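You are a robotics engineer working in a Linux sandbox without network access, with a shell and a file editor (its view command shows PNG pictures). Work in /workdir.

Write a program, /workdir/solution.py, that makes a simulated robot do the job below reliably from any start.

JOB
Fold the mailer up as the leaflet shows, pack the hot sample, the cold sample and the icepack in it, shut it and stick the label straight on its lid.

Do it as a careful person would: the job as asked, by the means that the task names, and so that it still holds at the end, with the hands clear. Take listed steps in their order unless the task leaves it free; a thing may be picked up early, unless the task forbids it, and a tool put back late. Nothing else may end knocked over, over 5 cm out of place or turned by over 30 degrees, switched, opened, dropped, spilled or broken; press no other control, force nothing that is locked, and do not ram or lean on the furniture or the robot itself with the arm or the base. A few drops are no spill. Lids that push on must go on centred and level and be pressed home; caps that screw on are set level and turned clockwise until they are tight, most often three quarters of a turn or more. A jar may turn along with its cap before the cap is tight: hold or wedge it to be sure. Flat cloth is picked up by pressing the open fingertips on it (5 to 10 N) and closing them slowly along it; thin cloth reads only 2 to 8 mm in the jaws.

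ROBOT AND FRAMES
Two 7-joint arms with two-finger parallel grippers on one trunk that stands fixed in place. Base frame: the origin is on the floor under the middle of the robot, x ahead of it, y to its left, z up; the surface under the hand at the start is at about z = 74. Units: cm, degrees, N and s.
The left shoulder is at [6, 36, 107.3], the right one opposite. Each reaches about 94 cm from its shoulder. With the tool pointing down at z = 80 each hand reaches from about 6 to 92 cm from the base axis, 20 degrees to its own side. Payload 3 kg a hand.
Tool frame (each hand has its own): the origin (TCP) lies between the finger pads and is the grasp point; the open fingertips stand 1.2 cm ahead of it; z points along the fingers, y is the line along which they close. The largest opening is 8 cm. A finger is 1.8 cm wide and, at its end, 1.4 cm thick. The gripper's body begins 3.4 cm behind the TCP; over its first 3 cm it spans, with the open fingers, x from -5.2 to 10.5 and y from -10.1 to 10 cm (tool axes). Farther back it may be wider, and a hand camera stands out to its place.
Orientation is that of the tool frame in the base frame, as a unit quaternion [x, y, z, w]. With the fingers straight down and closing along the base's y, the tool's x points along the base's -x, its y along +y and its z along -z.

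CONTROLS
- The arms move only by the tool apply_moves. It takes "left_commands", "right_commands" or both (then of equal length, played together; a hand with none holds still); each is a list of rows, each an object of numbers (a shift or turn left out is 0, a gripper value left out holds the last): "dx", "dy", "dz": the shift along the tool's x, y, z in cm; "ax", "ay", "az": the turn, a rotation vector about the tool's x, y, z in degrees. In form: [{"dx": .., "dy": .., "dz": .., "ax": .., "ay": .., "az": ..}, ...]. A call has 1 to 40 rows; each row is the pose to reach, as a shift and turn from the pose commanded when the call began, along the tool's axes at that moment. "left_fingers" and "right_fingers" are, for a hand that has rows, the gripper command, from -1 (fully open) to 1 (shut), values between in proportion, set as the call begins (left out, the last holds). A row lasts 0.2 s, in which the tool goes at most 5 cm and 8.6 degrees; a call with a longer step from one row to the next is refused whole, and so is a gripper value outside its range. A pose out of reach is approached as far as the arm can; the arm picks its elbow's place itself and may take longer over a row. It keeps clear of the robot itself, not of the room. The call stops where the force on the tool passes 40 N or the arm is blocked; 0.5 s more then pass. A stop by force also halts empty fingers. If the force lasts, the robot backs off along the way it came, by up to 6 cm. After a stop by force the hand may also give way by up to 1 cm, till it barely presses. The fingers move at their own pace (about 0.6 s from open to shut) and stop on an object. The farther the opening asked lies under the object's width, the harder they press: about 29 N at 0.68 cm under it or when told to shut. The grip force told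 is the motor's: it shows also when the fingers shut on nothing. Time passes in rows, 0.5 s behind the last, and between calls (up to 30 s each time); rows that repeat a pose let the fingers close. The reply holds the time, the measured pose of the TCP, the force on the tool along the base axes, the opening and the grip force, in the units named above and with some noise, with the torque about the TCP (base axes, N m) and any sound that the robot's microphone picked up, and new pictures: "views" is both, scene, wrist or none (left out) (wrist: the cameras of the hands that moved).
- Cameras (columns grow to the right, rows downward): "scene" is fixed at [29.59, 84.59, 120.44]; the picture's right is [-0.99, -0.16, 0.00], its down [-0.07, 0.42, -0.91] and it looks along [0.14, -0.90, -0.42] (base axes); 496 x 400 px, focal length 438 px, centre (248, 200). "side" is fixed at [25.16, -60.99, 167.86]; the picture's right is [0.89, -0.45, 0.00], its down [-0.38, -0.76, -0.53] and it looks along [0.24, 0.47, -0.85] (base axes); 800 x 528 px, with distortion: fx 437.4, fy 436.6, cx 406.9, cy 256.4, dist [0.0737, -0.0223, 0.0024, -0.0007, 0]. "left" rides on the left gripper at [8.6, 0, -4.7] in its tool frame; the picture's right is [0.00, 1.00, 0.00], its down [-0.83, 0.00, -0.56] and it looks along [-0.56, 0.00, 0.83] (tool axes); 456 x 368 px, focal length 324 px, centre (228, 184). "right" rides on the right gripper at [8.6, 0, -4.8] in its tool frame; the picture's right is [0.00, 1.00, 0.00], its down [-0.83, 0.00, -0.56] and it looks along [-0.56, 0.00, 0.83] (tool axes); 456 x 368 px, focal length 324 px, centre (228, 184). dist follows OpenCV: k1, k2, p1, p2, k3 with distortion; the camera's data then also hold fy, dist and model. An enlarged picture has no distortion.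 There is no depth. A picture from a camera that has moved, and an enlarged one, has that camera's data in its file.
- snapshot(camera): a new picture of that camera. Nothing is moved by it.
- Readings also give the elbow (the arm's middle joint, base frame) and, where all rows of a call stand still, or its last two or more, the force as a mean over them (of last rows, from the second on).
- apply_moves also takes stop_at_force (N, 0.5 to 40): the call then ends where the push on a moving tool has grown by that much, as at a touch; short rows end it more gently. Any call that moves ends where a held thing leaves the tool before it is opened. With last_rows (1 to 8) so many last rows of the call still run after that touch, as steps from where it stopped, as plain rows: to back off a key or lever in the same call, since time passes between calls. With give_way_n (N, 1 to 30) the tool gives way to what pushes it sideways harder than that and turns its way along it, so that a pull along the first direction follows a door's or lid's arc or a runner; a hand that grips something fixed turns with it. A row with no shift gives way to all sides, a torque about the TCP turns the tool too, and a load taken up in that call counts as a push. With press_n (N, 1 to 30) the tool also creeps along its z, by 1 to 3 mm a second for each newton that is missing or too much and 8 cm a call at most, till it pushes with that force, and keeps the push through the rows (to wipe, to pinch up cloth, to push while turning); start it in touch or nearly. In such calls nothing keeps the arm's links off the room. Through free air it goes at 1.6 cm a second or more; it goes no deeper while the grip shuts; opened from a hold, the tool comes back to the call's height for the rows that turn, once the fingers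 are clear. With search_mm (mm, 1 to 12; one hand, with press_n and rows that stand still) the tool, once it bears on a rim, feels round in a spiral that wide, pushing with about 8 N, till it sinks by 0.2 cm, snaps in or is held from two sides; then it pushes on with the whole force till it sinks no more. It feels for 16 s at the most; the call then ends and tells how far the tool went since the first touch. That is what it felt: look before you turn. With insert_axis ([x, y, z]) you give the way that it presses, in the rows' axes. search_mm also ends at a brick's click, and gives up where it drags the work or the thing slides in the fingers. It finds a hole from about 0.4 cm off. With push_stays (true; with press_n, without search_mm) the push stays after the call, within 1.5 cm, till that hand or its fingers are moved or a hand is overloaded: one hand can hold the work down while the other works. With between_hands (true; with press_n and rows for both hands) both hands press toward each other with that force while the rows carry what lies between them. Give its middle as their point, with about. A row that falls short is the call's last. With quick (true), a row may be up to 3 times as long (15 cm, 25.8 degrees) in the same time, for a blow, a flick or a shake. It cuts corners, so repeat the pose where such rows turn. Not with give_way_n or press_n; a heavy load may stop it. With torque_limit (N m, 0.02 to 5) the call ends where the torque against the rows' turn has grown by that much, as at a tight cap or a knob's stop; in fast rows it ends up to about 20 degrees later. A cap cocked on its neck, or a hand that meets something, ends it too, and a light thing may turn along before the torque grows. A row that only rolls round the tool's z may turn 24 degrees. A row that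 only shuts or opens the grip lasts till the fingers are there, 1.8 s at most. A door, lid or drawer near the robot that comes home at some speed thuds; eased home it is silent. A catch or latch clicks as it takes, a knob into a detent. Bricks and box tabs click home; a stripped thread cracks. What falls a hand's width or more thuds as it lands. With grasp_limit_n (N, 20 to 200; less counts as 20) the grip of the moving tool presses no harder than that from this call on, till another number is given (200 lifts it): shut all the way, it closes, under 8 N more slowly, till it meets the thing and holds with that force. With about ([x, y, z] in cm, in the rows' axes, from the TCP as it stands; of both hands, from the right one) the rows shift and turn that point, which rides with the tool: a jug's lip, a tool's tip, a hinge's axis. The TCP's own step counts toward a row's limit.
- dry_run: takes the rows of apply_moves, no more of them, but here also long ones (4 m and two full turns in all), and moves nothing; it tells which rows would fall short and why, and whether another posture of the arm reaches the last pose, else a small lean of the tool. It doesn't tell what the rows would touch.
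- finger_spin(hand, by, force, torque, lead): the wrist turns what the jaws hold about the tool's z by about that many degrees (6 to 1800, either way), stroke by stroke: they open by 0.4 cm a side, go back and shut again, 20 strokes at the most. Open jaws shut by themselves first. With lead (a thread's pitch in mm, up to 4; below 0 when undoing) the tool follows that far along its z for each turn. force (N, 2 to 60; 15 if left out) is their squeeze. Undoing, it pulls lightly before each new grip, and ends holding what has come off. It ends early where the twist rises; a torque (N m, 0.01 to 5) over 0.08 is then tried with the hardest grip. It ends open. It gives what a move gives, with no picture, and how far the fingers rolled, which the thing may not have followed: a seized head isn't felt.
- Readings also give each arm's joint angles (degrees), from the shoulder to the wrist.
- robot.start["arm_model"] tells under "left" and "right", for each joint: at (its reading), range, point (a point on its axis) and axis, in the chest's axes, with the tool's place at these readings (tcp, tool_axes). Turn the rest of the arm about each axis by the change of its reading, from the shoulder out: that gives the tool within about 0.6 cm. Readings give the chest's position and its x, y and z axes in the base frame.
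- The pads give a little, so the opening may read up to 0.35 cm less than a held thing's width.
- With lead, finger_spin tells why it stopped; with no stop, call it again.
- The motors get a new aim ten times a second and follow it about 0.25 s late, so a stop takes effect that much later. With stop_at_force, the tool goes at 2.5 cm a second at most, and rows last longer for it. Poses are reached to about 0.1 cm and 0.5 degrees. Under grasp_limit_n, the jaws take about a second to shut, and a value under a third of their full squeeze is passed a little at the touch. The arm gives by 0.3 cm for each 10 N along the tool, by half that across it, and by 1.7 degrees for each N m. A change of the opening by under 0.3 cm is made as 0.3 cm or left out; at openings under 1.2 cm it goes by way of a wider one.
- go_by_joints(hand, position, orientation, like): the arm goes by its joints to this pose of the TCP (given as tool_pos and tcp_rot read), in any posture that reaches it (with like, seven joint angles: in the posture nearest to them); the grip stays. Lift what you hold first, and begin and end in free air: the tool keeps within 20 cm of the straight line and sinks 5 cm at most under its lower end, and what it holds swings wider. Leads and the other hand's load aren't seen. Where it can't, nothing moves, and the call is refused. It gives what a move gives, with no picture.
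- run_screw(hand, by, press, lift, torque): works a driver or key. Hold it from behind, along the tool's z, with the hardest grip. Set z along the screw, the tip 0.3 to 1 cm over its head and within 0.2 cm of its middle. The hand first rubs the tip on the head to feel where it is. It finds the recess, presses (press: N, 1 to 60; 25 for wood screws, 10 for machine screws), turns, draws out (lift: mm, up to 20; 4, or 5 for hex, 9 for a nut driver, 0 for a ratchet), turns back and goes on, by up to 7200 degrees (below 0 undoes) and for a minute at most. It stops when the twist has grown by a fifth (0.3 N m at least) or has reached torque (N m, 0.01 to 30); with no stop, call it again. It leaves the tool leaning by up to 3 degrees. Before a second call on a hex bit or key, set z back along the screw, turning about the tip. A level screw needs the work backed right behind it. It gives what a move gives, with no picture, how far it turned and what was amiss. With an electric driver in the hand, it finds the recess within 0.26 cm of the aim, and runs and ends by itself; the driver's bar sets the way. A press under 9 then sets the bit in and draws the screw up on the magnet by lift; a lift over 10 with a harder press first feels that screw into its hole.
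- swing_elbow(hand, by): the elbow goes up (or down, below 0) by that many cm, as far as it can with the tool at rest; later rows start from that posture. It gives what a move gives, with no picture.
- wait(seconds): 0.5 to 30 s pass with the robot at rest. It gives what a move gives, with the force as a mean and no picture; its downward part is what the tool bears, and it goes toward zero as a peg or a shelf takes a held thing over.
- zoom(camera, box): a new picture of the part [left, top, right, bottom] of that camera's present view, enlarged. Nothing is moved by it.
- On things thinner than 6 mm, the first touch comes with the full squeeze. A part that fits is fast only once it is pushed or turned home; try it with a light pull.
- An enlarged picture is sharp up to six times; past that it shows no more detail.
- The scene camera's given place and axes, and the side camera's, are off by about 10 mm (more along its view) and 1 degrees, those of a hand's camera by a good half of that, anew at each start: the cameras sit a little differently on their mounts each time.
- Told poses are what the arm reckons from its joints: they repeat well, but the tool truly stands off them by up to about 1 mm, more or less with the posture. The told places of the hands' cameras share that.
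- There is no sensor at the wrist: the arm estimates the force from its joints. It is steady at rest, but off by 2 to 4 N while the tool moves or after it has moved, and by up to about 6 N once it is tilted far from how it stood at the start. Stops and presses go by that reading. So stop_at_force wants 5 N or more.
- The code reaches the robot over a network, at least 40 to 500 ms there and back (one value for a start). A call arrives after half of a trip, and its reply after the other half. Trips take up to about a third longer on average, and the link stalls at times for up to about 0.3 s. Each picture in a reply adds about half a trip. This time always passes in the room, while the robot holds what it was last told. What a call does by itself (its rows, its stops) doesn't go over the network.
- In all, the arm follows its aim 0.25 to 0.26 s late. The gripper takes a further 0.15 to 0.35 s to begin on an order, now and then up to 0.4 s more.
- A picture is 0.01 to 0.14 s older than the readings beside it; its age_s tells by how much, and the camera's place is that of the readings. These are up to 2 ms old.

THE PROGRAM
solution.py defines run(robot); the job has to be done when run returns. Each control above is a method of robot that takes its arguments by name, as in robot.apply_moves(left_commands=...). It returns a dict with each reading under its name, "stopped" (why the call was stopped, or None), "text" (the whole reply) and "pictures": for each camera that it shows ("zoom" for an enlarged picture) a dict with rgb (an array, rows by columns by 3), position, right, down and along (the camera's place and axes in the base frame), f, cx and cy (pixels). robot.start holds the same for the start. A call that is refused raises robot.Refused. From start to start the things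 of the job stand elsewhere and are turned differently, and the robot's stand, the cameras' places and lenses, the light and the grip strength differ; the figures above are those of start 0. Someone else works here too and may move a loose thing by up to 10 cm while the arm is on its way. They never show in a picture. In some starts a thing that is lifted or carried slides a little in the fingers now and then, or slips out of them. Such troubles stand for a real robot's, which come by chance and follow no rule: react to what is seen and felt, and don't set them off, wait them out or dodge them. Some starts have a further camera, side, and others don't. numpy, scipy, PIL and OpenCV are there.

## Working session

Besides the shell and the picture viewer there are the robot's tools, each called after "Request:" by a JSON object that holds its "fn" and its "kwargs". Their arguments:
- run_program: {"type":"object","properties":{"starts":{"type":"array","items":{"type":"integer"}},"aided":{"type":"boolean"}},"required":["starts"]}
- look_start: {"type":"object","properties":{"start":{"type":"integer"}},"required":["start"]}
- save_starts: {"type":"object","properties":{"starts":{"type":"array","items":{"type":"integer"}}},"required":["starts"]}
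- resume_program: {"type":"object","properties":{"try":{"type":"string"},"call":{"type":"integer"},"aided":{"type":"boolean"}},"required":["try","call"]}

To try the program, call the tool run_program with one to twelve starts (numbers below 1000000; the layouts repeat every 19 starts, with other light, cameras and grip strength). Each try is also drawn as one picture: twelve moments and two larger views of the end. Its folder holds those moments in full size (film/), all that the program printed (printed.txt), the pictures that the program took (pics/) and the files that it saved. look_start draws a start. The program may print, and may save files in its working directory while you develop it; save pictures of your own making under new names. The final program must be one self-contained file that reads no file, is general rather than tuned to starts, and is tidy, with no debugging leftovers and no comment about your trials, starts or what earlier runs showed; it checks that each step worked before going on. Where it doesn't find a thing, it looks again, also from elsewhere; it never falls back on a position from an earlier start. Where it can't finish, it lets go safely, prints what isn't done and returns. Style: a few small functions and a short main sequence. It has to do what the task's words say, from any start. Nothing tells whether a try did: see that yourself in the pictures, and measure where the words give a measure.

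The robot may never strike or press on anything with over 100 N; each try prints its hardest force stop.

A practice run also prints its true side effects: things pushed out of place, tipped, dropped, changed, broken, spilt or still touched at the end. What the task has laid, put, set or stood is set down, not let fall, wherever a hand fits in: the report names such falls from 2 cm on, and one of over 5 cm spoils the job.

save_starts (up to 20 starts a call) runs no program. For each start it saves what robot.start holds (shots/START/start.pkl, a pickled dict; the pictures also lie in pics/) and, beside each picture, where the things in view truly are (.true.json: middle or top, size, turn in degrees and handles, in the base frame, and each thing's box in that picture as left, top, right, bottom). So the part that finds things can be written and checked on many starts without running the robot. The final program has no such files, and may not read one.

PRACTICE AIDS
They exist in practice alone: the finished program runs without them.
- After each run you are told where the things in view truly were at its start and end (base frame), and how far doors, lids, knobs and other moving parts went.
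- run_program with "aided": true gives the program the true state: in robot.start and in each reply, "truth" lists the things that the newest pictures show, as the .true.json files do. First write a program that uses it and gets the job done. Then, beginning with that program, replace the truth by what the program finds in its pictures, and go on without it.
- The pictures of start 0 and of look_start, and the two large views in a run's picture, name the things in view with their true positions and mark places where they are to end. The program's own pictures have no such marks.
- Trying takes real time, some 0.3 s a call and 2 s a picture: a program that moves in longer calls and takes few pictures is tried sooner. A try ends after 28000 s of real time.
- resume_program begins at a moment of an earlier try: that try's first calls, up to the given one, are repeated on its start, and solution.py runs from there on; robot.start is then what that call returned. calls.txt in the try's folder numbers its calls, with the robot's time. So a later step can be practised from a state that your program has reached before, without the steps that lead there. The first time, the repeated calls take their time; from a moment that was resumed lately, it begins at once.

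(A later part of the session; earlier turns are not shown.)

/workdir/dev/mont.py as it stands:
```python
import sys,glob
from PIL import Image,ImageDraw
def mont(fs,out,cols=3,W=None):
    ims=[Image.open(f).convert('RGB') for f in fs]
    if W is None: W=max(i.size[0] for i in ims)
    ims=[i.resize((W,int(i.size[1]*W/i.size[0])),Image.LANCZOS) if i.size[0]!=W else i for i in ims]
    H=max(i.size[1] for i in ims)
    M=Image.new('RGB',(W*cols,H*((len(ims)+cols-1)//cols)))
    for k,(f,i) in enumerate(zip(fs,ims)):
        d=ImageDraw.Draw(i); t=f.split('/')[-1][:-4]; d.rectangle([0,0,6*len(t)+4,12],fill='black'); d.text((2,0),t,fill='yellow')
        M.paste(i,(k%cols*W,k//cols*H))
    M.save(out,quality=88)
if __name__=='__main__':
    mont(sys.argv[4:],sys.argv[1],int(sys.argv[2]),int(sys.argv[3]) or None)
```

```bash
cd /workdir; cat dev/src/p4.py
```

```text
# -------------------------------------------------------------------------------------------------- finding the things

BOX_EDGE = along(rectangle(-5.78, 6.04, -10.44, 10.44))
BOX_FRONT = tuple(part[BOX_EDGE[0][:, 0] < 4] for part in BOX_EDGE)


def slanted_views(arms, blank):
    arms.both(lambda side: [viewing(side, blank.at(6, 0, 0) + 5 * side * Y, 44, 85, 32)], OPEN)
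    return arms.look(LEFT, RIGHT)


def survey(job):
    """Find the flat blank, true up the hand cameras on its outline and map the table."""
    arms, x = job.arms, (47, 54, 42, 50)[job.attempt]
    arms.mount = {side: np.zeros(6) for side in HAND}
    arms.both(lambda side: [viewing(side, (x, 20 * side, TABLE), 56, 0, 10)], OPEN)
    views = arms.look(LEFT, RIGHT)
    blank, quality = find(views, MAILER, lying(x, 0), 35)
    if quality < 0.6:
        raise Missed("the flat mailer was not found")
    views += slanted_views(arms, blank)
    job.box, seen = fit_edge(views, blank, along(BLANK), CARD, (20, 10, 4, 3), list(arms.mount.values()))
    if seen < 0.4:
        raise Missed("the mailer's outline does not fit the pictures")
    job.room = Room(views, job.box)


def locate_blank(job):
    views = slanted_views(job.arms, job.box)
    job.box, seen = fit_edge(views, find(views, MAILER, job.box, 20)[0], along(BLANK), CARD, (10, 4, 3))
    if seen < 0.4:
        raise Missed("the flat mailer was not found")


def confirm_blank(job):
    """With the hands about to touch it, see that the blank still lies where it was."""
    points, normals = along(BLANK)
    wrong = 0
    for view in job.arms.look(LEFT, RIGHT):
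        for colour, offset in ((card, 1.2), (wood, -1.2)):
            spots = points + offset * normals
            clear = [abs(cv2.pointPolygonTest(np.float32(BLANK), tuple(spot), True)) > 1.1 for spot in spots]
            spots = job.box.spread(spots[clear]) + CREASE * UP
            sight = view.camera().origin - spots
            wrong += (votes([view], colour, spots[sight[:, 2] > 0.35 * np.linalg.norm(sight, axis=1)]) > 0).sum()
    if wrong > 12:
        raise Missed("the mailer has been moved")


def watching(box, side, yaw=85):
    """A pose from which a hand keeps the upright box in sight and is out of the other's way."""
    return viewing(side, box.at(0, 0, 3), 45, yaw, 46)


def locate_box(job, *sides):
    """Update the upright box's place from the watching hands' pictures."""
    for yaw in (75, 100, 85):
        box, seen = fit_edge(job.arms.look(*sides), job.box, BOX_FRONT, LID_TOP, (60, 60, 20, 6, 3))
        if seen > 0.4:
            job.box = box
            return
        job.arms.move({side: [watching(job.box, side, yaw)] for side in sides})
    raise Trouble("the box was not seen")


def search(arms, side, thing, spots, least):
    """Look for a thing from above one spot after another."""
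    for x, y in spots:
        arms.go(side, viewing(side, (x, y, thing.top), 36, 0, 5), grip=OPEN)
        place, quality = find(arms.look(side), thing, lying(x, y), 24)
        if quality > least:
            return place
    raise Trouble(f"the {thing.name} was not found")


# ------------------------------------------------------------------------------------------------ front and back wall

def shove(job, goal):
    """Slide the blank with a shut gripper standing in each notch between back ear and wing."""
    arms, box = job.arms, job.box
    route, yaw = job.room.route((box.x, box.y, box.heading), (goal.x + 1.5, goal.y, 0))
    route += [route[-1].shifted(-2.1), route[-1].shifted(-1.5)]

    def peg(place, side, height=0.08):
        return touching(place.at(NOTCH[0], NOTCH[1] * side, height), goal.tool(side, yaw[side]))

    arms.both(lambda side: [peg(box, side, 14)], SHUT)
    arms.both(lambda side: [peg(box, side, 1.0)])
    confirm_blank(job)
    with suppress(Trouble):
        arms.both(lambda side: [peg(box, side, 0.4), peg(box, side, 0.2), peg(box, side)], step=0.15)
        arms.both(lambda side: [peg(place, side) for place in route], step=0.33)
    arms.both(lambda side: [arms.aim[side].moved(14 * UP)])
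    job.box = goal


def square_up(job):
    """Bring the blank square to the table's edge, with the front wall jutting out over it."""
    goal = job.room.station(SHOVING_PLAN, [job.room.edge + 9.2], 32)
    if job.attempt:
        job.arms.regroup(LEFT, Frame(job.box.at(0, 20, 25), job.box.tool(LEFT, 85)), CAMERA_OUT)
        locate_blank(job)
    for _ in range(TRIES):
        shift, turn = goal.way_to(job.box)
        if -2 < shift[0] < 1.3 and abs(shift[1]) < 2 and abs(turn[2]) < 3:
            return
        shove(job, goal)
        locate_blank(job)
    raise Trouble("the blank would not slide into place")


def on_tuck(box, height, u=26.5, v=-7):
    return touching(box.at(u, v, height), box.tool(RIGHT, 90, 23), (FINGER_X, 0, TIP))


def pinch_front_wall(job):
    """The right hand holds the tuck flap down; the left lifts the front wall by its edge and pinches it."""
    arms, box = job.arms, job.box

    def under_edge(u, height, lean):
        return touching(box.at(u, 7, height), box.tool(LEFT, 90, 0, lean), (0, -OPEN / 2, -0.4))

    arms.move({RIGHT: [on_tuck(box, 12), on_tuck(box, 0.9)],
               LEFT: [Frame(box.at(-8, 7, 12), box.tool(LEFT, 90)), under_edge(-13.3, 3, 17)]},
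              {RIGHT: SHUT, LEFT: OPEN})
    confirm_blank(job)
    arms.go(RIGHT, on_tuck(box, -0.2), on_tuck(box, -0.2), step=0.2)
    arms.go(LEFT, under_edge(-12.7, 0, 17), step=1)
    arms.go(LEFT, under_edge(-12.1, 0, 17), under_edge(-11.9, 0.6, 22), under_edge(-11.7, 1.6, 31),
            under_edge(-11.4, 3.4, 44), step=0.3, turn=3)
    arms.pinch(LEFT, failure=Missed)


def on_front_wall(box, crease, floor, fold):
    """The left hand's pinch, with the floor raised by an angle about its back crease, and the front wall folded."""
    u, w = np.array(crease) + 2 * FRONT * ray(180 - floor) + 3.65 * ray(180 - floor - fold)
    return Frame(box.at(u, 7, w), box.tool(LEFT, 90, 0, 90 - floor - fold))


def raise_walls(job):
    """Swing the floor over onto the lid to crease the back wall, and set it down with the front wall upright."""
    square_up(job)
    pinch_front_wall(job)
    arms, box = job.arms, job.box

    def swung(angle):
        lift = np.interp(angle, [0, 15, 100, 130], [0, 3, 3, 0])
        crease = (FRONT + WALL + np.interp(angle, [120, 150], [0, -2.5]), CREASE) + WALL * ray(180 - lift)
        return on_front_wall(box, crease, angle + lift, np.interp(angle, [0, 30, 60, 100, 140], [36, 30, 20, 8, 0]))

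    def lowered(angle):
        return on_front_wall(box, (FRONT, 0.24), angle, np.interp(angle, [0, 30, 80], [90, 50, 14]))

    arms.go(LEFT, *map(swung, range(15, 111, 5)), slip=Trouble)
    arms.go(RIGHT, on_tuck(box, 2), on_tuck(box, 9, v=-12), on_tuck(box, 16, 20, -28))
    arms.go(LEFT, *map(swung, (115, 120, 125, 128, 131, 134, 136, 138, 140, 141, 142, 143, 144, 144)), slip=Trouble)
    arms.go(LEFT, *map(swung, range(139, 79, -5)), *map(lowered, range(80, -1, -5)), slip=Trouble)


# -------------------------------------------------------------------------------------------------------------- ears

EARS_PLAN = {LEFT: np.array([(-6, -23.6), (-6, 23.6), (6, 23.6), (10, 15), (10, -15), (6, -23.6)]),
             RIGHT: np.array([(-9, -25), (-6, 23.6), (6, 23.6), (10, 15), (20, -24), (11, -30)])}


EAR_FOLD = 84  # With the front wall leaning out, its ears swing clear of the slots in the floor.


def with_front_wall(box, fold):
    """The box's frame carried along with the front wall, which is upright at fold 90."""
    return box.turned(box.v, fold - 90, box.at(-FRONT, 0, CREASE))


def holding(box, side, fold=90.0, press=0.0):
    """The pinch on the front wall by which a hand holds the box, pressing it down by so much."""
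    wall = with_front_wall(box, fold)
    return Frame(wall.at(-FRONT, 6.6 * side, 5.0) - press * UP, wall.tool(side, 90, 30))


def make_room(job, side):
    """Move the box in the left hand's first pinch to where one side's ears can be folded, and press it down there."""
    def pinch(box, height):
        return on_front_wall(box, (FRONT, 0.24 + height), 0, EAR_FOLD)

    on_table = [x for x in (42, 40, 44, 38, 46, 48) if x > job.room.edge + 6.5]
    goal = job.room.station(EARS_PLAN[side], on_table, 38, job.box)
    job.arms.go(LEFT, pinch(job.box, 0.7), pinch(goal, 0.7), pinch(goal, 0.1), step=1.5, turn=3, slip=Trouble)
    job.arms.go(LEFT, pinch(goal, -0.25), step=0.1)
    job.box = goal


def take_hold(arms, side, pose):
    arms.go(side, pose.shifted(w=-4.2), grip=2.5)
    arms.go(side, pose.shifted(w=-1.5), step=2)
    arms.go(side, pose, step=0.3)
    arms.pinch(side)


def let_go(arms, side, *way_out):
    arms.go(side, *[arms.aim[side]] * 4, arms.aim[side].shifted(w=-4.2), *way_out, grip=2.5)


def hand_over(arms, box, side, fold):
    """Pinch the front wall with this hand, then let go with the other."""
    take_hold(arms, side, holding(box, side, fold))
    let_go(arms, -side)


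def park(arms, box, side):
    pose = arms.aim[side]
    arms.go(side, pose.moved(max(0, TABLE + 11 - pose.origin[2]) * UP), Frame(box.at(3, 25 * side, 18), pose.axes))


def fold_back_ear(arms, box, side):
    """Sweep the ear of the leaning back wall inwards with one finger."""
    up_wall, off_wall = ray(64), ray(154)

    def sweep(angle, gap=0.0):
        (cos, sin), early = ray(angle), np.interp(angle, [25, 80], [1, 0])
        u = FRONT + 4.1 * sin * off_wall[0] + 2.8 * up_wall[0] + gap
        axes = rotation(box.v, 15 * early) @ box.tool(side, max(90 - angle, 0)) @ rotation(Y, -27 * early)
        return touching(box.at(u, side * (9.98 + 4.1 * cos), 2.6 + 0.5 * early), axes, (0, FINGER_Y * side, TIP))

    start = sweep(0, 2.4)
    arms.regroup(side, Frame(box.at(7, 24 * side, 18), box.tool(side, 90)), CAMERA_OUT)
    arms.go(side, start.shifted(w=-5).moved(3 * side * box.v + 3 * UP), start.shifted(w=-4), grip=3)
    arms.go(side, start, *map(sweep, np.linspace(7.5, 146, 19)), step=1.5)
    arms.go(side, *map(sweep, (135, 120, 105, 90, 80)), sweep(80).moved(6 * UP))


def fold_front_ear(arms, box, side):
    """Sweep the front wall's ear inwards with the shut fingers."""
    def sweep(angle, gap=0.0, up=0.0):
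        cos, sin = ray(angle)
        out, off = 3.7 + 1.5 * max(cos, 0), FINGER_X * abs(cos) + 1.7 * abs(sin) + CARD / 2 + gap
        spot = wall.at(-FRONT + out * sin - off * cos, side * (9.98 + out * cos + off * sin), 2.6 + up)
        return touching(spot, box.tool(side))

    wall = with_front_wall(box, EAR_FOLD)
    arms.go(side, sweep(0, 1.5, 6), sweep(0, 1.5), *map(sweep, (0, *range(5, 166, 10))), grip=SHUT)
    arms.go(side, *map(sweep, (140, 120, 100, 80, 60)), sweep(60, up=7))
    park(arms, box, side)


def fold_right_ears(job):
    make_room(job, RIGHT)
    fold_back_ear(job.arms, job.box, RIGHT)
    fold_front_ear(job.arms, job.box, RIGHT)


def fold_left_ears(job):
    make_room(job, LEFT)
    arms, box = job.arms, job.box
    arms.regroup(RIGHT, Frame(box.at(-2, -20, 18), box.tool(RIGHT, 90)), CAMERA_OUT)
    hand_over(arms, box, RIGHT, EAR_FOLD)
    park(arms, box, LEFT)
    arms.go(RIGHT, holding(box, RIGHT, EAR_FOLD, 0.35), step=0.1)
    fold_back_ear(arms, box, LEFT)
    fold_front_ear(arms, box, LEFT)


# -------------------------------------------------------------------------------------------------------- side walls

ROLLING_PLAN = np.array([(4, -24), (4, 23.6), (10, 23), (15, 19.6), (30, 8), (34, -21), (20, -24)])
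PACKING_PLAN = np.array([(-14, -22), (-10, 19), (8, 19), (16, 14), (16, -22)])


def tipped(box, angle=87.0):
    """The box tipped about its floor's back crease, so that it lies on its back wall."""
    return box.turned(box.v, angle, box.at(FRONT, 0, CREASE))


def tipping(upright, on_back, angles):
    return [tipped(upright.towards(on_back, np.interp(angle, [10, 70], [0, 1])), angle) for angle in angles]


def lay_on_back(job):
    """Lay the box on its back wall, so that the side flaps stand free of the table."""
    arms, room = job.arms, job.room
    goal = room.station(ROLLING_PLAN, [x for x in (35, 33, 31.6) if x < room.edge + 9.5], 31, job.box)
    arms.regroup(LEFT, Frame(job.box.at(-3, 25, 22), job.box.tool(LEFT)), PLAIN)
    boxes = tipping(job.box, goal.shifted(2), np.linspace(5, 87, 17))
    arms.go(RIGHT, *[holding(box, RIGHT, 91, 0.12) for box in boxes], step=2, slip=Trouble)
    arms.go(RIGHT, holding(boxes[-1], RIGHT, 92, 0.2), holding(tipped(goal), RIGHT, 92, 0.2), step=0.5, slip=Trouble)
    job.box = goal


def leaning(box, side, out, back):
    return rotation(box.u, -side * out) @ box.tool(side, 0, 0, back)


def against_flap(box, side, outer, top, inner, along_wall, u, back, out=0.0, gap=0.0):
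    """One of the open fingers against the inner wall, with the side flap's three creases bent by these angles."""
    normal, axes = ray(outer + top + inner - 90), leaning(box, side, out, back)
    v, w = (6.32 * ray(outer) + 0.69 * ray(outer + top) + along_wall * ray(outer + top + inner)
            + (CARD / 2 + gap) * normal + (FLANK, CREASE))
    facing = np.clip(4 * (side * normal[0] * box.v + normal[1] * box.w) @ axes, -1, 1)
    spot = -FINGER_X * facing[0], -side * (3.8 + FINGER_Y / 2) - FINGER_Y / 2 * facing[1], TIP
    return touching(box.at(u, side * v, w), axes, spot)


def astride_wall(box, side, shift, height, width, back, out):
    """The fingers astride the side wall, the outer one's pad on the wall's outside."""
    corner = FINGER_X * abs(ray(back)[1])
    spot = box.at(-0.5, side * (FLANK + shift + corner * abs(ray(out)[1])), height + corner * ray(out)[0] * (width > 2))
    return touching(spot, leaning(box, side, out, back), (0, side * width / 2, TIP))


def swing_flap_over(arms, box, side):
    """Fold the outer wall up against the ears and bend the inner wall over its top."""
    def bend(share):
        return against_flap(box, side, 90, 8 + 44 * share, 8, 3 + 1.5 * share, -3.8 + 2.8 * share,
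                            70 - 40 * share, 52 * share)

    hold, box = box, box.shifted(w=0.15)
    start = against_flap(box, side, 0, 0, 0, 3, -3.8, 82, gap=2)
    arms.go(-side, holding(hold, -side, 84, 0.25), step=0.15, turn=2)
    arms.go(side, start.moved(12 * UP + 3 * side * box.v), start.moved(8 * UP), start, grip=7.6)
    arms.go(side, *[against_flap(box, side, a, min(a, 8), min(a, 8), 3, -3.8, 82) for a in range(0, 56, 5)], step=1)
    rising = [against_flap(box, side, a, 8, 8, 3, -3.8, np.interp(a, [55, 90], [82, 70])) for a in range(60, 91, 5)]
    arms.move({side: rising, -side: [holding(hold, -side, 85, 0.45)]}, step=1)
    arms.go(side, *map(bend, np.linspace(0, 1, 9)[1:]), step=1.2)


def squeeze_flap_in(arms, box, side):
    """Close the fingers on the side wall bit by bit, which rolls the inner wall down into the box."""
    box = box.shifted(w=0.15)
    stages = ((-0.1, 2.9, 6.6, 22, 33), (-0.1, 2.8, 5.7, 17, 24), (-0.1, 2.7, 4.7, 11, 14),
              (0.1, 2.5, 3.7, 5, 6), (0.1, 2.35, 2.8, 0, 4), (0.1, 2.3, 2.0, 0, 4))
< truncated lines 330-440 >
...LEFT, 0, -2 * lane, 6))

    arms.go(LEFT, over(-1.5, 15, 9.5), over(0, lane, 9.5), over(0, lane, 4), slip=Missed)
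    arms.go(LEFT, over(0, lane, 3.3 if overlap else 2.0 + 0.11 * abs(lane)), step=0.5)
    arms.go(LEFT, *[arms.aim[LEFT]] * 4, over(0, lane, 8.5), over(-1.5, 15, 8.5), over(-2, 26, 12),
            grip=arms.opening(LEFT) + 0.7)


def newly_filled(job):
    """Look into the box from above, note which lanes across it are filled, and tell whether they are more now."""
    box, before, lanes = job.box, len(job.filled), np.arange(-8.5, 8.6, 0.5)
    above = viewing(LEFT, box.at(0, 0, 2), 34)
    job.arms.go(LEFT, above.moved(-10 * box.u), above, grip=OPEN)
    spots = box.origin + grid(np.arange(-4.5, 4.6, 0.5), lanes, 1.9) @ box.axes.T
    job.filled = lanes[(votes(job.arms.look(LEFT), unlike_card, spots) > 0).sum(0) > 4]
    return len(job.filled) > before + 2


def pack(job, thing, lane):
    """Bring a thing into the box, unless it has just slipped into it."""
    job.arms.go(RIGHT, watching(job.box, RIGHT), grip=OPEN)
    if job.attempt and newly_filled(job):
        if max(job.filled) > 7.7:
            draw_away(job.arms, job.box, 0, 6.7, 4.7)
            newly_filled(job)
        return
    pick_up(job, thing)
    locate_box(job, RIGHT)
    put_in(job, lane)
    if not newly_filled(job):
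        raise Missed(f"the {thing.name} is not in the box")


# --------------------------------------------------------------------------------------------------------------- lid

def lidded(box, angle):
    """The box's frame carried along with the lid, which is shut at angle 0 and upright at 90."""
    return box.turned(box.v, angle - 90, box.at(FRONT, 0, WALL + CREASE))


def crease_tuck(job):
    """The left hand holds the box; the right pinches the tuck flap and bends it while it leans the lid back."""
    arms, box = job.arms, job.box

    def flap(lid_angle, bend, out=4.3):
        lid = lidded(box, lid_angle)
        crease = lid.at(FRONT, -7, WALL + CREASE + LID)
        return Frame(crease + out * lid.w, lid.tool(RIGHT, 90, -3)).turned(box.v, -bend, crease)

    arms.go(RIGHT, flap(90, 0, 10).moved(-8 * box.v), flap(90, 0, 10), flap(90, 0), grip=6)
    arms.pinch(RIGHT)
    arms.go(RIGHT, *[flap(min(90 + bend * 0.5625, 135), bend) for bend in [*range(8, 121, 8), 120]])
    arms.go(RIGHT, *[flap(135 - 10 * share, 120 - 50 * share) for share in np.linspace(0, 1, 7)[1:]])
    arms.go(RIGHT, flap(125, 70), flap(125, 70), flap(120, 65, 10), grip=5)
    arms.go(RIGHT, Frame(box.at(4, -16, 29), box.tool(RIGHT, 90, -10)))
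    arms.regroup(RIGHT, watching(box, RIGHT), CAMERA_OUT)
    let_go(arms, LEFT, Frame(box.at(-5, 22, 16), box.tool(LEFT, 30)))


def on_wing(lid, side, bend, out):
    crease = lid.at(FRONT, 9.2 * side, 13.0)
    return Frame(crease + out * side * lid.v, lid.tool(side, -90, 55)).turned(side * lid.w, bend, crease)


def astride_lid(lid, side, out, forward):
    """The fingertips' middle so far outside a wing's crease and so far in front of the lid."""
    return touching(lid.at(FRONT - forward, side * (9.2 + out), 13.9), lid.tool(side, -90, 65), (FINGER_X, 0, TIP))


def behind_wing(lid, side, bend, gap=0.0):
    """With the fingers 3.8 apart, the front one's outer edge against a wing that is bent by this angle."""
    out, forward = 4.2 * ray(bend) + CARD / 2 * ray(bend - 90)
    return astride_lid(lid, side, out + gap, forward - 3.8 / 2 - FINGER_Y)


def squeezing(lid, side, width, depth=3.3):
    return astride_lid(lid, side, -depth, width / 2 - CARD / 2)


def crease_wing(arms, lid, side):
    """Bend a wing forward by a pinch, then push it on until the fingers can squeeze it onto the lid."""
    arms.regroup(side, on_wing(lid, side, 0, 13), SIDEWAYS)
    arms.go(side, on_wing(lid, side, 0, 4), grip=5, step=3)
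    arms.pinch(side)
    arms.go(side, *[on_wing(lid, side, bend, 4) for bend in np.linspace(0, 62, 10)[1:]])
    arms.go(side, *[on_wing(lid, side, 62, 4)] * 2, *[on_wing(lid, side, bend, 8) for bend in np.linspace(62, 10, 8)],
            behind_wing(lid, side, 20, 2.4), grip=3.8)
    arms.go(side, *[behind_wing(lid, side, bend) for bend in range(20, 91, 10)], behind_wing(lid, side, 90, -3), step=1)
    for width, grip in ((2.4, 2.8), (1.8, 2.0), (1.4, 1.2), (0.8, SHUT)):
        arms.go(side, *[squeezing(lid, side, width)] * 3, grip=grip)
    if not 0.45 < arms.opening(side) < 1.0:
        raise Trouble("a wing is not folded onto the lid")


def crease_wings(job):
    """While one hand creases a wing, the other holds the box: first by its front wall, then by the lid."""
    arms = job.arms
    arms.regroup(LEFT, watching(job.box, LEFT), CAMERA_OUT)
    locate_box(job, LEFT, RIGHT)
    take_hold(arms, LEFT, holding(job.box, LEFT, 90, -0.5))
    crease_wing(arms, lidded(job.box, 110), RIGHT)
    let_go(arms, LEFT, Frame(job.box.at(-5, 24, 16), job.box.tool(LEFT, 90, 30)))
    crease_wing(arms, lidded(job.box, 110), LEFT)


def bring_lid_forward(job):
    """Bend the lid's own crease so far that the lid stays a little forward of upright, and let the wings spring out."""
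    arms, box = job.arms, job.box
    angles = [*np.linspace(110, 58, 8)[1:], 58, 58, *np.linspace(58, 83, 4)[1:]]
    arms.both(lambda side: [squeezing(lidded(box, angle), side, 0.8) for angle in angles])
    arms.grip(3.6, LEFT, RIGHT)
    arms.both(lambda side: [squeezing(lidded(box, 83), side, 3.6, depth) for depth in (3.1, 3.1, 2, 1, 0, -1.5, -3)])


def on_lid(angle, distance=7.0):
    return (FRONT, WALL + CREASE) + distance * ray(180 - angle) + CARD / 2 * ray(90 - angle)


def on_flap(angle, bend):
    crease, lever = (FRONT, WALL + CREASE) + LID * ray(180 - angle), np.interp(bend, [95, 120], [3.5, 3])
    return crease + lever * ray(180 - angle + bend) + CARD / 2 * ray(90 - angle + bend)


def span(bend):
    return np.linalg.norm(on_lid(0) - on_flap(0, bend))


def lid_finger(box, side, spot, lean, width, out=0.0):
    """The hand reaching in from its side, with its back finger (at a width below 0, the front one) at a spot (u, w)."""
    axes = box.tool(side, -90, 65, lean)
    return touching(box.at(spot[0], side * (6.6 + out), spot[1]), axes, (-FINGER_X, -side * width / 2, TIP))


def tuck_in(arms, box):
    """With one finger on the lid and one on the tuck flap, bend the flap under and lead it into the box."""
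    def front(side, angle, bend, up=0.0, out=0.0):
        return lid_finger(box, side, on_flap(angle, bend) + (0, up), -25, -span(66), out)

    def across(side, angle, bend):
        du, dw = on_lid(angle) - on_flap(angle, bend)
        return lid_finger(box, side, on_lid(angle), np.degrees(np.arctan2(dw, du)), span(bend))

    arms.both(lambda side: [front(side, 83, 60, 2, 6), front(side, 83, 60, 2)], span(66))
    arms.both(lambda side: [front(side, 78, 60), front(side, 70, 63), front(side, 62, 66), across(side, 55, 66)],
              step=1)
    for angle, bend in ((54, 80), (53, 95), (52, 108), (51, 120)):
        arms.both(lambda side: [across(side, angle, bend)] * 2, span(bend))
    arms.both(lambda side: [across(side, angle, 120) for angle in (45, 40, 35, 30, 26, 22)])
    arms.both(lambda side: [lid_finger(box, side, on_lid(19), 16, 5.5)] * 3, 5.5)
    arms.both(lambda side: [lid_finger(box, side, on_lid(17), 10, 7)] * 3, 7)


def press_lid(arms, box):
    """Press the lid home. While a wing bears on something inside, ease off and shake the box to free it."""
    def press(side, angle, out=0.0):
        return lid_finger(box, side, on_lid(angle), 5, 7, out)

    for _ in range(TRIES):
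        arms.both(lambda side: [press(side, angle) for angle in (12, 8, 4, 2, 0, -2, -2)])
        resisted = max(map(arms.force, HAND)) > 15
        if not resisted:
            break
        arms.both(lambda side: [press(side, 7, side * shift) for shift in (0, 1, -1, 1, -1, 0)])
    arms.both(lambda side: [press(side, 20), lid_finger(box, side, on_lid(40), 0, 7, 10),
                            Frame(box.at(0, 24 * side, 22), box.tool(side, -60, 30))])
    if resisted:
        raise Trouble("the lid would not go down")


def check_shut(job, side):
    """Seen from one side, no card may show over the far side of the lid."""
    clear = [job.box.at(u, -9.2 * side, LID_TOP + 2) for u in range(-5, 5)]
    if (votes(job.arms.look(side), card, np.array(clear)) > 0).sum() > 2:
        raise Trouble("the lid is not down in the box")


def shut_lid(job):
    arms = job.arms
    tuck_in(arms, job.box)
    press_lid(arms, job.box)
    arms.regroup(RIGHT, Frame(job.box.at(0, -30, 28), job.box.tool(RIGHT)), PLAIN)
    arms.regroup(LEFT, watching(job.box, LEFT), CAMERA_OUT)
    locate_box(job, LEFT)
    check_shut(job, LEFT)


# ------------------------------------------------------------------------------------------------------------- label

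def at_label(label, side, u, height, lean, spot):
    """A spot of the right hand at this place, the hand leaning back and its camera on the given side of the label."""
    return touching(label.at(u, 0, height), label.tool(side, 90, 0, lean) @ rotation(Y, 11), spot)


def lower_pad(label, side, u, height, width, lean):
    """The nearer finger, with the spot of its pad that meets the label's end."""
    return at_label(label, side, u, height, lean, (0, -side * width / 2, TIP - 1.5))


def label_end(label, side, free, angle, width=0.0, lean=42.0):
    """That pad at the label's near end, when so much of the label stands up from where it sticks by this angle."""
    cos, sin = ray(angle)
    return lower_pad(label, side, -5 + free - free * cos, free * sin, width, lean)


def peel_label(job):
    """Lift the label's overhanging end with one finger, pinch it and peel the label off the feeder."""
    arms = job.arms
    label = search(arms, RIGHT, LABEL, [(53, -41), (62, -46), (46, -32)], 0.7)
    label = lying(label.x, label.y, (label.heading + 90) % 180 - 90, LABEL.top)
    # The wrist reaches this lean only with the camera on that side of the label's line on which the shoulder is.
    side = job.camera_side = LEFT if label.local(SHOULDER[RIGHT])[1] > 1 else RIGHT
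    above, under = Frame(label.at(-3, 0, 10), label.tool(side, 60, -20, 15)), label_end(label, side, 3.3, -10, 4.4)
    arms.go(RIGHT, above, under.shifted(w=-5).moved(4 * UP), under.shifted(w=-4), grip=4.4)
    seen, quality = find(arms.look(RIGHT), LABEL, label, 2, 10)
    if quality < 0.5 or label.apart(seen)[0] > 1:
        arms.go(RIGHT, under.shifted(w=-5).moved(4 * UP), above)
        raise Missed("the label has been moved")
    arms.go(RIGHT, under, step=1.5)
    arms.go(RIGHT, *[label_end(label, side, 3.3, angle, 4.4) for angle in (0, 10, 20)], step=0.3)
    for angle, width in ((30, 2.8), (40, 1.3), (48, SHUT)):
        arms.go(RIGHT, label_end(label, side, 3.3, angle, width), grip=width, rows=4)
    arms.go(RIGHT, label_end(label, side, 11, 48), step=0.5)
    arms.go(RIGHT, label_end(label, side, 16, 48), step=1)
    left_behind = [label.at(u, v, 0) for u in range(-2, 3) for v in (-2.6, 2.6)]
    stayed = (votes(arms.look(RIGHT), white, np.array(left_behind)) > 0).sum() > 4
    arms.go(RIGHT, above.moved(6 * label.u + 8 * UP))
    if stayed:
        raise Missed("the label did not come off the feeder")


def label_place(box):
    return box.shifted(0, -2, LID_TOP)


def stick_label(job):
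    """Lay the label on from its far end, pin it with the upper finger and open the lower one off its glue."""
    arms, side = job.arms, job.camera_side
    yaws = (0, 100, 200) if side == LEFT else (0, 50)
    arms.go(RIGHT, *[Frame(job.box.at(5, -14, 24), job.box.tool(RIGHT, yaw)) for yaw in yaws])
    locate_box(job, LEFT)
    label = label_place(job.box)

    def pinning(height, width, lean):
        return at_label(label, side, 0, height + 0.15, lean, (0, side * width / 2, TIP))

    laying = [label_end(label, side, *way, lean=45) for way in ((10, 52), (10, 45), (10, 35), (7.6, 34), (4.5, 37))]
    opening = ((-4.05, 2.7, 2, 40), (-4.15, 2.6, 4.2, 30), (-4.25, 2.3, 4.2, 15), (-4.35, 2.0, 4.2, -3))
    arms.go(RIGHT, Frame(label.at(0, 0, 17), label.tool(RIGHT, 170 + 80 * side, -15, 20)), laying[0].moved(6 * UP),
            laying[0].moved(UP))
    arms.go(RIGHT, *laying, step=0.4)
    arms.go(RIGHT, *[lower_pad(label, side, *way) for way in opening], grip=4.2)
    arms.go(RIGHT, pinning(0.3, 4.2, -5), pinning(-0.35, 4.2, -6), pinning(-0.35, 4.2, -6), step=0.35)
    for width, lean in ((5.5, -5), (6.8, -4), (OPEN, -3)):
        arms.go(RIGHT, pinning(-0.35, width, lean), grip=width, rows=2)
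    arms.go(RIGHT, pinning(4, OPEN, -3), pinning(9, OPEN, -3))


def press_label(job):
    """Press the label on along its length, take the hands away and see that it is straight."""
    arms, label = job.arms, label_place(job.box)

    def dab(u, height):
        return touching(label.at(u, 0, height), label.tool(RIGHT, 90))

    arms.regroup(RIGHT, dab(3.3, 9), CAMERA_OUT)
    for u in (3.3, 0, -3.3):
        arms.go(RIGHT, dab(u, 2.5), dab(u, 0.7), grip=SHUT, rows=2)
        arms.go(RIGHT, dab(u, -0.25), dab(u, -0.25), dab(u, 0.7), step=0.25)
    arms.go(RIGHT, dab(-3.3, 10), watching(job.box, RIGHT), grip=OPEN)
    locate_box(job, LEFT, RIGHT)
    seen, quality = find(arms.look(LEFT, RIGHT), LABEL, label_place(job.box), 5, 30, TABLE + LID_TOP)
    if quality < 0.7 or label_place(job.box).apart(seen)[1] > 5:
        raise Trouble("the label does not lie straight on the lid")
    check_shut(job, LEFT)


# --------------------------------------------------------------------------------------------------------------- job

STEPS = [
    ("find the mailer", survey),
    ("fold up the front and back walls", raise_walls),
    ("fold in the right ears", fold_right_ears),
    ("fold in the left ears", fold_left_ears),
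    ("roll in the left side", roll_left_side),
    ("roll in the right side", roll_right_side),
    ("stand the box up", stand_up),
    ("crease the tuck flap", crease_tuck),
    ("pack the hot sample", lambda job: pack(job, HOT, -4.8)),
    ("pack the cold sample", lambda job: pack(job, COLD, 0.2)),
    ("pack the icepack", lambda job: pack(job, ICEPACK, 4.8)),
    ("crease the wings", crease_wings),
    ("bend the lid forward", bring_lid_forward),
    ("shut the lid", shut_lid),
    ("peel off the label", peel_label),
    ("stick the label on", stick_label),
    ("press the label on", press_label),
]


def do(job, step):
    """Carry out a step, beginning it again after a miss."""
    for job.attempt in range(TRIES):
        try:
            return step(job)
        except Missed:
            if job.attempt == TRIES - 1:
                raise
            job.arms.withdraw()


def run(robot):
    job = Job(robot)
    for done, (name, step) in enumerate(STEPS):
        try:
            do(job, step)
        except (Trouble, robot.Refused) as trouble:
            print(f"Could not {name}: {trouble}. Not done: {', '.join(name for name, _ in STEPS[done:])}.")
            return job.arms.withdraw()
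```

```bash
cd /workdir; sed -n 326,445p dev/src/p4.py
```

```text
    """Close the fingers on the side wall bit by bit, which rolls the inner wall down into the box."""
    box = box.shifted(w=0.15)
    stages = ((-0.1, 2.9, 6.6, 22, 33), (-0.1, 2.8, 5.7, 17, 24), (-0.1, 2.7, 4.7, 11, 14),
              (0.1, 2.5, 3.7, 5, 6), (0.1, 2.35, 2.8, 0, 4), (0.1, 2.3, 2.0, 0, 4))
    arms.go(side, *[astride_wall(box, side, -0.1, 2.9, 7.6, *lean) for lean in ((30, 52), (26, 40))], rows=2)
    for shift, height, width, back, out in stages:
        arms.go(side, astride_wall(box, side, shift, height, width, back, out), grip=width, rows=2)


def lock_flap(arms, box, side):
    """Work the inner wall flat against the outer one, and rock it until its two tabs click into the floor."""
    def wall(back, out):
        return astride_wall(box, side, 0.14 + 0.012 * min(out, 0), 2.6, 1.0, back, out)

    clicks = arms.clicks
    arms.move({side: [astride_wall(box, side, 0.14, 2.5, 1.3, 0, 4)], -side: [holding(box, -side, 86, 0.6)]},
              {side: SHUT}, rows=5)
    for _ in range(TRIES):
        for _ in range(3):
            arms.go(side, wall(6, 4), wall(-2, 4), wall(0, 4), rows=2)
            if arms.opening(side) < 1.0:
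                break
        for out in (-5, -10, -14):
            arms.go(side, wall(0, out), rows=3)
        if arms.clicks >= clicks + 2:
            arms.go(side, astride_wall(box, side, 0.14, 2.5, 1.0, 0, -8), grip=3, rows=3)
            return arms.go(side, astride_wall(box, side, 0.14, 8.2, 1.0, 22, 0), rows=3)
    raise Trouble("the side wall's tabs did not click home")


def roll_side(arms, box, side):
    swing_flap_over(arms, box, side)
    squeeze_flap_in(arms, box, side)
    lock_flap(arms, box, side)


def roll_left_side(job):
    lay_on_back(job)
    roll_side(job.arms, tipped(job.box), LEFT)


def roll_right_side(job):
    arms, box = job.arms, tipped(job.box)
    arms.go(LEFT, holding(box, LEFT, 88).shifted(w=-6).moved(3 * box.v), grip=2.5)
    arms.go(RIGHT, holding(box, RIGHT, 89, 0.25))
    hand_over(arms, box, LEFT, 88)
    arms.go(RIGHT, arms.aim[RIGHT].moved(8 * UP - 6 * box.v))
    arms.regroup(RIGHT, Frame(job.box.at(8, -25, 24), job.box.tool(RIGHT)), PLAIN)
    roll_side(arms, box, RIGHT)


def stand_up(job):
    """Set the box back on its floor, and take a fresh hold of it that is free of strain."""
    arms, goal = job.arms, job.room.station(PACKING_PLAN, [46], 42)
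    arms.go(RIGHT, arms.aim[RIGHT].moved(10 * UP - 8 * job.box.v))
    arms.regroup(RIGHT, Frame(goal.at(2, -25, 28), goal.tool(RIGHT, 90)), CAMERA_OUT)
    boxes = tipping(goal, job.box, np.linspace(87, 0, 18))
    arms.go(LEFT, *[holding(box, LEFT, 90, -0.5) for box in boxes], step=2, slip=Trouble)
    arms.grip(1.5, LEFT)
    arms.pinch(LEFT)
    job.box = goal


# ----------------------------------------------------------------------------------------------------------- packing

def draw_away(arms, box, u, v, goal):
    """With a fingertip on its top, draw a thing inside or outside the box away from the left wall."""
    start = touching(box.at(u, v, 4.2), box.tool(LEFT, 0, 20 * np.sign(goal - v), 6))
    arms.go(LEFT, start.moved(20 * UP - 4 * box.u), start.moved(6 * UP), start, grip=SHUT)
    arms.send(arms.rows({LEFT: [start] * 14 + [start.moved((goal - v) * box.v)]}, 0.5, 8.3, 1), {}, press_n=6)
    arms.withdraw()


def pick_up(job, thing):
    """Find a thing, take it in the left hand and bring it beside the box."""
    arms, box = job.arms, job.box
    item = search(arms, LEFT, thing, [(50, 33), (62, 42), (42, 42), (48, 14)], 0.5)
    u, v, _ = box.local(item.origin)
    if abs(u) < 9 and v < 11:
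        raise Trouble(f"the {thing.name} lies where the hand cannot get at it")
    if abs(u) < 9 and v < 19:
        draw_away(arms, box, u, v, 21)
        raise Missed(f"the {thing.name} lies too close to the box")

    def grasp(height):
        """The hand leans so as to keep clear of the robot's own shoulder and of the box."""
        axes, away = lying(0, 0).tool(LEFT, (20 - item.heading) % 180 - 20), (item.origin - SHOULDER[LEFT]) * (1, 1, 0)
        near_robot = max(0, 2.6 * (29.5 + 0.35 * height - np.linalg.norm(away))) * away / np.linalg.norm(away)
        near_box = 8 * (v < 21.5) * box.v
        spot = np.array([item.x, item.y, TABLE + height + (0.9 if job.attempt else 1.25)])
        return touching(spot, axes @ rotation(X, axes[:, 1] @ (near_robot + near_box)))

    arms.go(LEFT, grasp(8), grip=6.2)
    item, quality = find(arms.look(LEFT), thing, item, 3, 20)
    if quality < 0.5:
        raise Missed(f"the {thing.name} has been moved")
    arms.go(LEFT, grasp(3))
    if arms.feel(LEFT, grasp(0.4)):
        raise Missed(f"the fingers did not get down beside the {thing.name}")
    arms.go(LEFT, grasp(0), step=0.2)
    arms.grip(SHUT, LEFT)
    if abs(arms.opening(LEFT) - thing.width) > 0.5:
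        raise Missed(f"the fingers did not get hold of the {thing.name}")
    beside = touching(box.at(-3, max(27, v - 6), 9.5), box.tool(LEFT))
    arms.go(LEFT, grasp(5), beside, slip=Missed)


def put_in(job, wanted):
    """Lower what the left hand holds into the freest lane near the wanted one, leaning to clear the walls."""
    arms, box = job.arms, job.box
    overlap, _, lane = min((sum(abs(v - lane) < 2.5 for v in job.filled), abs(lane - wanted), lane)
                           for lane in np.linspace(-4.8, 4.8, 49))

    def over(u, v, height):
        return touching(box.at(u, v, height), box.tool(LEFT, 0, -2 * lane, 6))

    arms.go(LEFT, over(-1.5, 15, 9.5), over(0, lane, 9.5), over(0, lane, 4), slip=Missed)
    arms.go(LEFT, over(0, lane, 3.3 if overlap else 2.0 + 0.11 * abs(lane)), step=0.5)
    arms.go(LEFT, *[arms.aim[LEFT]] * 4, over(0, lane, 8.5), over(-1.5, 15, 8.5), over(-2, 26, 12),
            grip=arms.opening(LEFT) + 0.7)
```

```bash
cd /workdir; cat dev/src/p1.py
```

```text
"""Fold the mailer, pack the two samples and the icepack, shut it and stick the label on its lid.

Lengths are in cm, angles in degrees. A side is +1 (left) or -1 (right), for the hands and for the mailer's halves.
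The mailer's frame lies under the middle of its floor: u points from the front wall to the lid, v to the left, w up.
"""
import re
from contextlib import suppress

import cv2
import numpy as np
from scipy.ndimage import distance_transform_edt, gaussian_filter, map_coordinates
from scipy.optimize import least_squares
from scipy.spatial.transform import Rotation

LEFT, RIGHT = 1, -1
HAND = {LEFT: "left", RIGHT: "right"}
X, Y, UP = np.eye(3)
SHOULDER = {LEFT: np.array([6, 36, 107.3]), RIGHT: np.array([6, -36, 107.3])}
TABLE = 74.0
TRIES = 4

# The mailer: card thickness, height of the creases in it, half sizes of the floor, height of the walls.
CARD, CREASE, FRONT, FLANK, WALL = 0.28, 0.14, 5.9, 10.3, 6.3
LID, LID_TOP = 11.5, 6.5

# The gripper: how far the tips stand ahead of the tool point, and a finger's half width and thickness.
TIP, FINGER_X, FINGER_Y = 1.2, 0.875, 1.4
SHUT, OPEN = 0.0, 8.0

# Joint angles with the elbow high: the camera turned to the robot, turned outwards, and reaching in from the side.
PLAIN = [25, -15, 0, 150, 0, 40, 25]
CAMERA_OUT = [24, -10, -8, 149, 0, 42, -73]
SIDEWAYS = [41, 15, -25, 139, 86, 53, 36]


class Trouble(Exception):
    """A step has gone wrong."""


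class Missed(Trouble):
    """A step has gone wrong in such a way that it can be begun again."""


# ---------------------------------------------------------------------------------------------------------- geometry

def rotation(axis, angle):
    return Rotation.from_rotvec(np.radians(angle) * np.asarray(axis)).as_matrix()


def ray(angle):
    return np.array([np.cos(np.radians(angle)), np.sin(np.radians(angle))])


def rectangle(u0, u1, v0, v1):
    return np.array([(u0, v0), (u0, v1), (u1, v1), (u1, v0)], float)


def mirrored(half):
    return np.array(half + [(u, -v) for u, v in half[::-1]])


class Frame:
    """A place with three axes u, v, w: that of a thing, a camera or a tool."""

    def __init__(self, origin, axes):
        self.origin, self.axes = np.asarray(origin, float), axes
        self.u, self.v, self.w = axes.T
        self.x, self.y = self.origin[:2]
        self.heading = np.degrees(np.arctan2(self.u[1], self.u[0]))

    def at(self, u, v, w):
        return self.origin + self.axes @ (u, v, w)

    def spread(self, points):
        """Points (u, v) of this frame's plane, in the base frame."""
        return self.origin + points @ self.axes[:, :2].T

    def local(self, point):
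        return (point - self.origin) @ self.axes

    def shifted(self, u=0.0, v=0.0, w=0.0):
        return Frame(self.at(u, v, w), self.axes)

    def moved(self, offset):
        return Frame(self.origin + offset, self.axes)

    def turned(self, axis, angle, pivot):
        turn = rotation(axis, angle)
        return Frame(pivot + turn @ (self.origin - pivot), turn @ self.axes)

    def way_to(self, other):
        """The shift and the rotation vector that lead to the other frame, in this frame's axes."""
        return self.local(other.origin), Rotation.from_matrix(self.axes.T @ other.axes).as_rotvec(degrees=True)

    def apart(self, other):
        return [np.linalg.norm(part) for part in self.way_to(other)]

    def towards(self, other, share):
        shift, turn = self.way_to(other)
        return Frame(self.at(*share * shift), self.axes @ rotation(turn, share))

    def tool(self, side, yaw=0.0, out=0.0, back=0.0):
        """Axes of a tool pointing down, its camera turned outwards by yaw, leaning outwards and back."""
        down = np.column_stack([-self.u, self.v, -self.w])
        return rotation(self.v, -back) @ rotation(self.u, -side * out) @ rotation(self.w, -side * yaw) @ down


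def lying(x, y, heading=0.0, z=TABLE):
    return Frame((x, y, z), rotation(UP, heading))


def touching(point, axes, spot=(0, 0, TIP)):
    """The tool pose that brings a spot of the tool to a point."""
    return Frame(point - axes @ spot, axes)


def viewing(side, target, distance, yaw=0.0, tilt=0.0):
    """The tool pose from which its camera looks at a target, tilted from straight down."""
    axes = lying(0, 0).tool(side, yaw) @ rotation(Y, 34 - tilt)
    return touching(np.asarray(target), axes, (8.6 - 0.56 * distance, 0, -4.7 + 0.83 * distance))


# -------------------------------------------------------------------------------------------------------------- arms

class Arms:
    """Moves both hands along tool poses given in the base frame."""

    def __init__(self, robot):
        self.robot, self.reading, self.clicks = robot, robot.start, 0
        self.aim = {side: self.pose(side) for side in HAND}
        self.mount = {side: np.zeros(6) for side in HAND}
        self.gain = {}

    def pose(self, side):
        turn = Rotation.from_quat(self.reading[HAND[side] + "_tcp_rot"])
        return Frame(self.reading[HAND[side] + "_tool_pos"], turn.as_matrix())

    def opening(self, side):
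        return self.reading[HAND[side] + "_opening"]

    def force(self, side):
        return np.linalg.norm(self.reading[HAND[side] + "_wrist_force"])

    def view(self, side):
        picture = self.robot.snapshot(camera=HAND[side])["pictures"][HAND[side]]
        if side not in self.gain:
            self.gain[side] = balance(np.asarray(picture["rgb"], np.float32))
        return View(picture, self.gain[side], self.mount[side])

    def look(self, *sides):
        return [self.view(side) for side in sides]

    def rows(self, paths, step, turn, least):
        """Cut the hands' paths into common rows of at most the given step and turn."""
        rows, last = [], self.aim
        for i in range(max(map(len, paths.values()))):
            goal = {side: path[min(i, len(path) - 1)] for side, path in paths.items()}
            ways = np.array([last[side].apart(goal[side]) for side in goal])
            count = max(least, int(np.ceil((ways / (step, turn)).max())))
            rows += [{side: last[side].towards(goal[side], (k + 1) / count) for side in goal} for k in range(count)]
            last = goal
        return rows

    def send(self, rows, grips, **options):
        """Play the rows; returns why they were cut short, if they were."""
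        orders = {HAND[side] + "_fingers": 1 - width / 4 for side, width in grips.items()}
        for side in rows[0]:
            ways = [np.concatenate(self.aim[side].way_to(row[side])).tolist() for row in rows]
            orders[HAND[side] + "_commands"] = [dict(zip(("dx", "dy", "dz", "ax", "ay", "az"), way)) for way in ways]
        return self.note(self.robot.apply_moves(**orders, **options), rows[-1])

    def note(self, reading, aims):
        self.reading = reading
        self.clicks += "".join(re.findall("heard.*", reading["text"])).count("click")
        cut = reading["stopped"] or "".join(re.findall("out of reach.*", reading["text"]))
        self.aim.update({side: self.pose(side) for side in (HAND if reading["stopped"] else aims)} if cut else aims)
        return cut

    def move(self, paths, grips=None, step=4.8, turn=8.3, rows=1, slip=None):
        """Lead hands along their paths together. If a thing leaves the fingers, raise slip, or without one go on.

        After a stop by force that was only a jolt, the hands creep up to that place again and go on, twice at most.
        """
        plan, jolts = self.rows(paths, step, turn, rows), 0
        while plan:
            resting = dict(self.aim)
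            cut = self.send(plan[:40], {side: float(width) for side, width in (grips or {}).items()})
            done = int(re.search(r"row (\d+)|$", cut)[1] or 0)
            if not cut:
                plan = plan[40:]
            elif "held thing" in cut and slip:
                raise slip("it slipped from the fingers")
            elif "held thing" in cut:
                plan = self.rejoin(plan[done:] or plan[-1:], resting)
            elif re.search(r"short by [0-2]\.\d+ cm and \d\.", cut):
                plan = plan[done:] and self.rejoin(plan[done:], resting)
            elif "force" in cut and jolts < 2 and max(map(self.force, HAND)) < 15:
                plan, jolts = self.rejoin(plan[max(done - 1, 0):] or plan[-1:], resting, 0.08), jolts + 1
            else:
                raise Trouble(cut)

    def rejoin(self, rows, resting, step=4.8):
        """The rows that are left after a stop, with a hand that has none going back to where it rested."""
        first, *others = [resting | row for row in rows]
        return self.rows({side: [first[side]] for side in HAND}, step, 8.3, 1) + others

    def go(self, side, *poses, grip=None, **options):
        self.move({side: poses}, None if grip is None else {side: grip}, **options)

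    def both(self, path, grip=None, **options):
        grips = None if grip is None else dict.fromkeys(HAND, grip)
        self.move({side: path(side) for side in HAND}, grips, **options)

    def grip(self, width, *sides):
        self.move({side: [self.aim[side]] for side in sides}, dict.fromkeys(sides, width), rows=4)

    def pinch(self, *sides, failure=Trouble):
        """Shut the fingers and make sure that card is between them, be it a little aslant."""
        self.grip(SHUT, *sides)
        if not all(0.15 < self.opening(side) < 1.1 for side in sides):
            raise failure("the fingers did not get hold of the card")

    def feel(self, side, pose):
        """Go slowly towards a pose; tells whether the hand met something on the way."""
        return self.send(self.rows({side: [pose]}, 0.6, 8.3, 1)[:40], {}, stop_at_force=9)

    def regroup(self, side, pose, posture):
        """Go to a pose in free air, if possible in a posture that leaves the joints room for what follows."""
        try:
            reading = self.robot.go_by_joints(hand=HAND[side], position=pose.origin.tolist(), like=posture,
                                              orientation=Rotation.from_matrix(pose.axes).as_quat().tolist())
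        except self.robot.Refused:
            return self.go(side, pose)
        cut = self.note(reading, {side: pose})
        if cut:
            raise Trouble(cut)

    def withdraw(self):
        """Set down what the left hand may be carrying, let go of everything and lift both hands clear."""
        if self.opening(LEFT) > 3 and self.reading["left_gripper_force"] > 10:
            self.feel(LEFT, self.aim[LEFT].moved((TABLE + 2.3 - self.aim[LEFT].origin[2]) * UP))
        for side in HAND:
            back = self.aim[side].shifted(w=-3)
            way_out = [self.aim[side]] * 4 + [back, back.moved(max(0, TABLE + 14 - back.origin[2]) * UP)]
            self.send(self.rows({side: way_out}, 3, 8, 1), {side: min(self.opening(side) + 1.5, OPEN)})
            self.aim[side] = self.pose(side)
```

```bash
cd /workdir; python3 dev/mont.py /tmp/m.jpg 4 380 runs/113_start41/pics/1[5-9]*_left.png; sed -n 150,200p runs/113_start41/calls.txt | cut -c1-200
```

```text
150 324.7 s apply_moves
151 326.6 s apply_moves
152 327.6 s apply_moves
153 331.8 s apply_moves
154 332.0 s snapshot
155 334.3 s apply_moves
156 334.5 s snapshot
157 338.4 s apply_moves
158 338.6 s snapshot
159 340.0 s apply_moves
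160 341.8 s apply_moves
161 344.5 s apply_moves
162 346.5 s apply_moves
```

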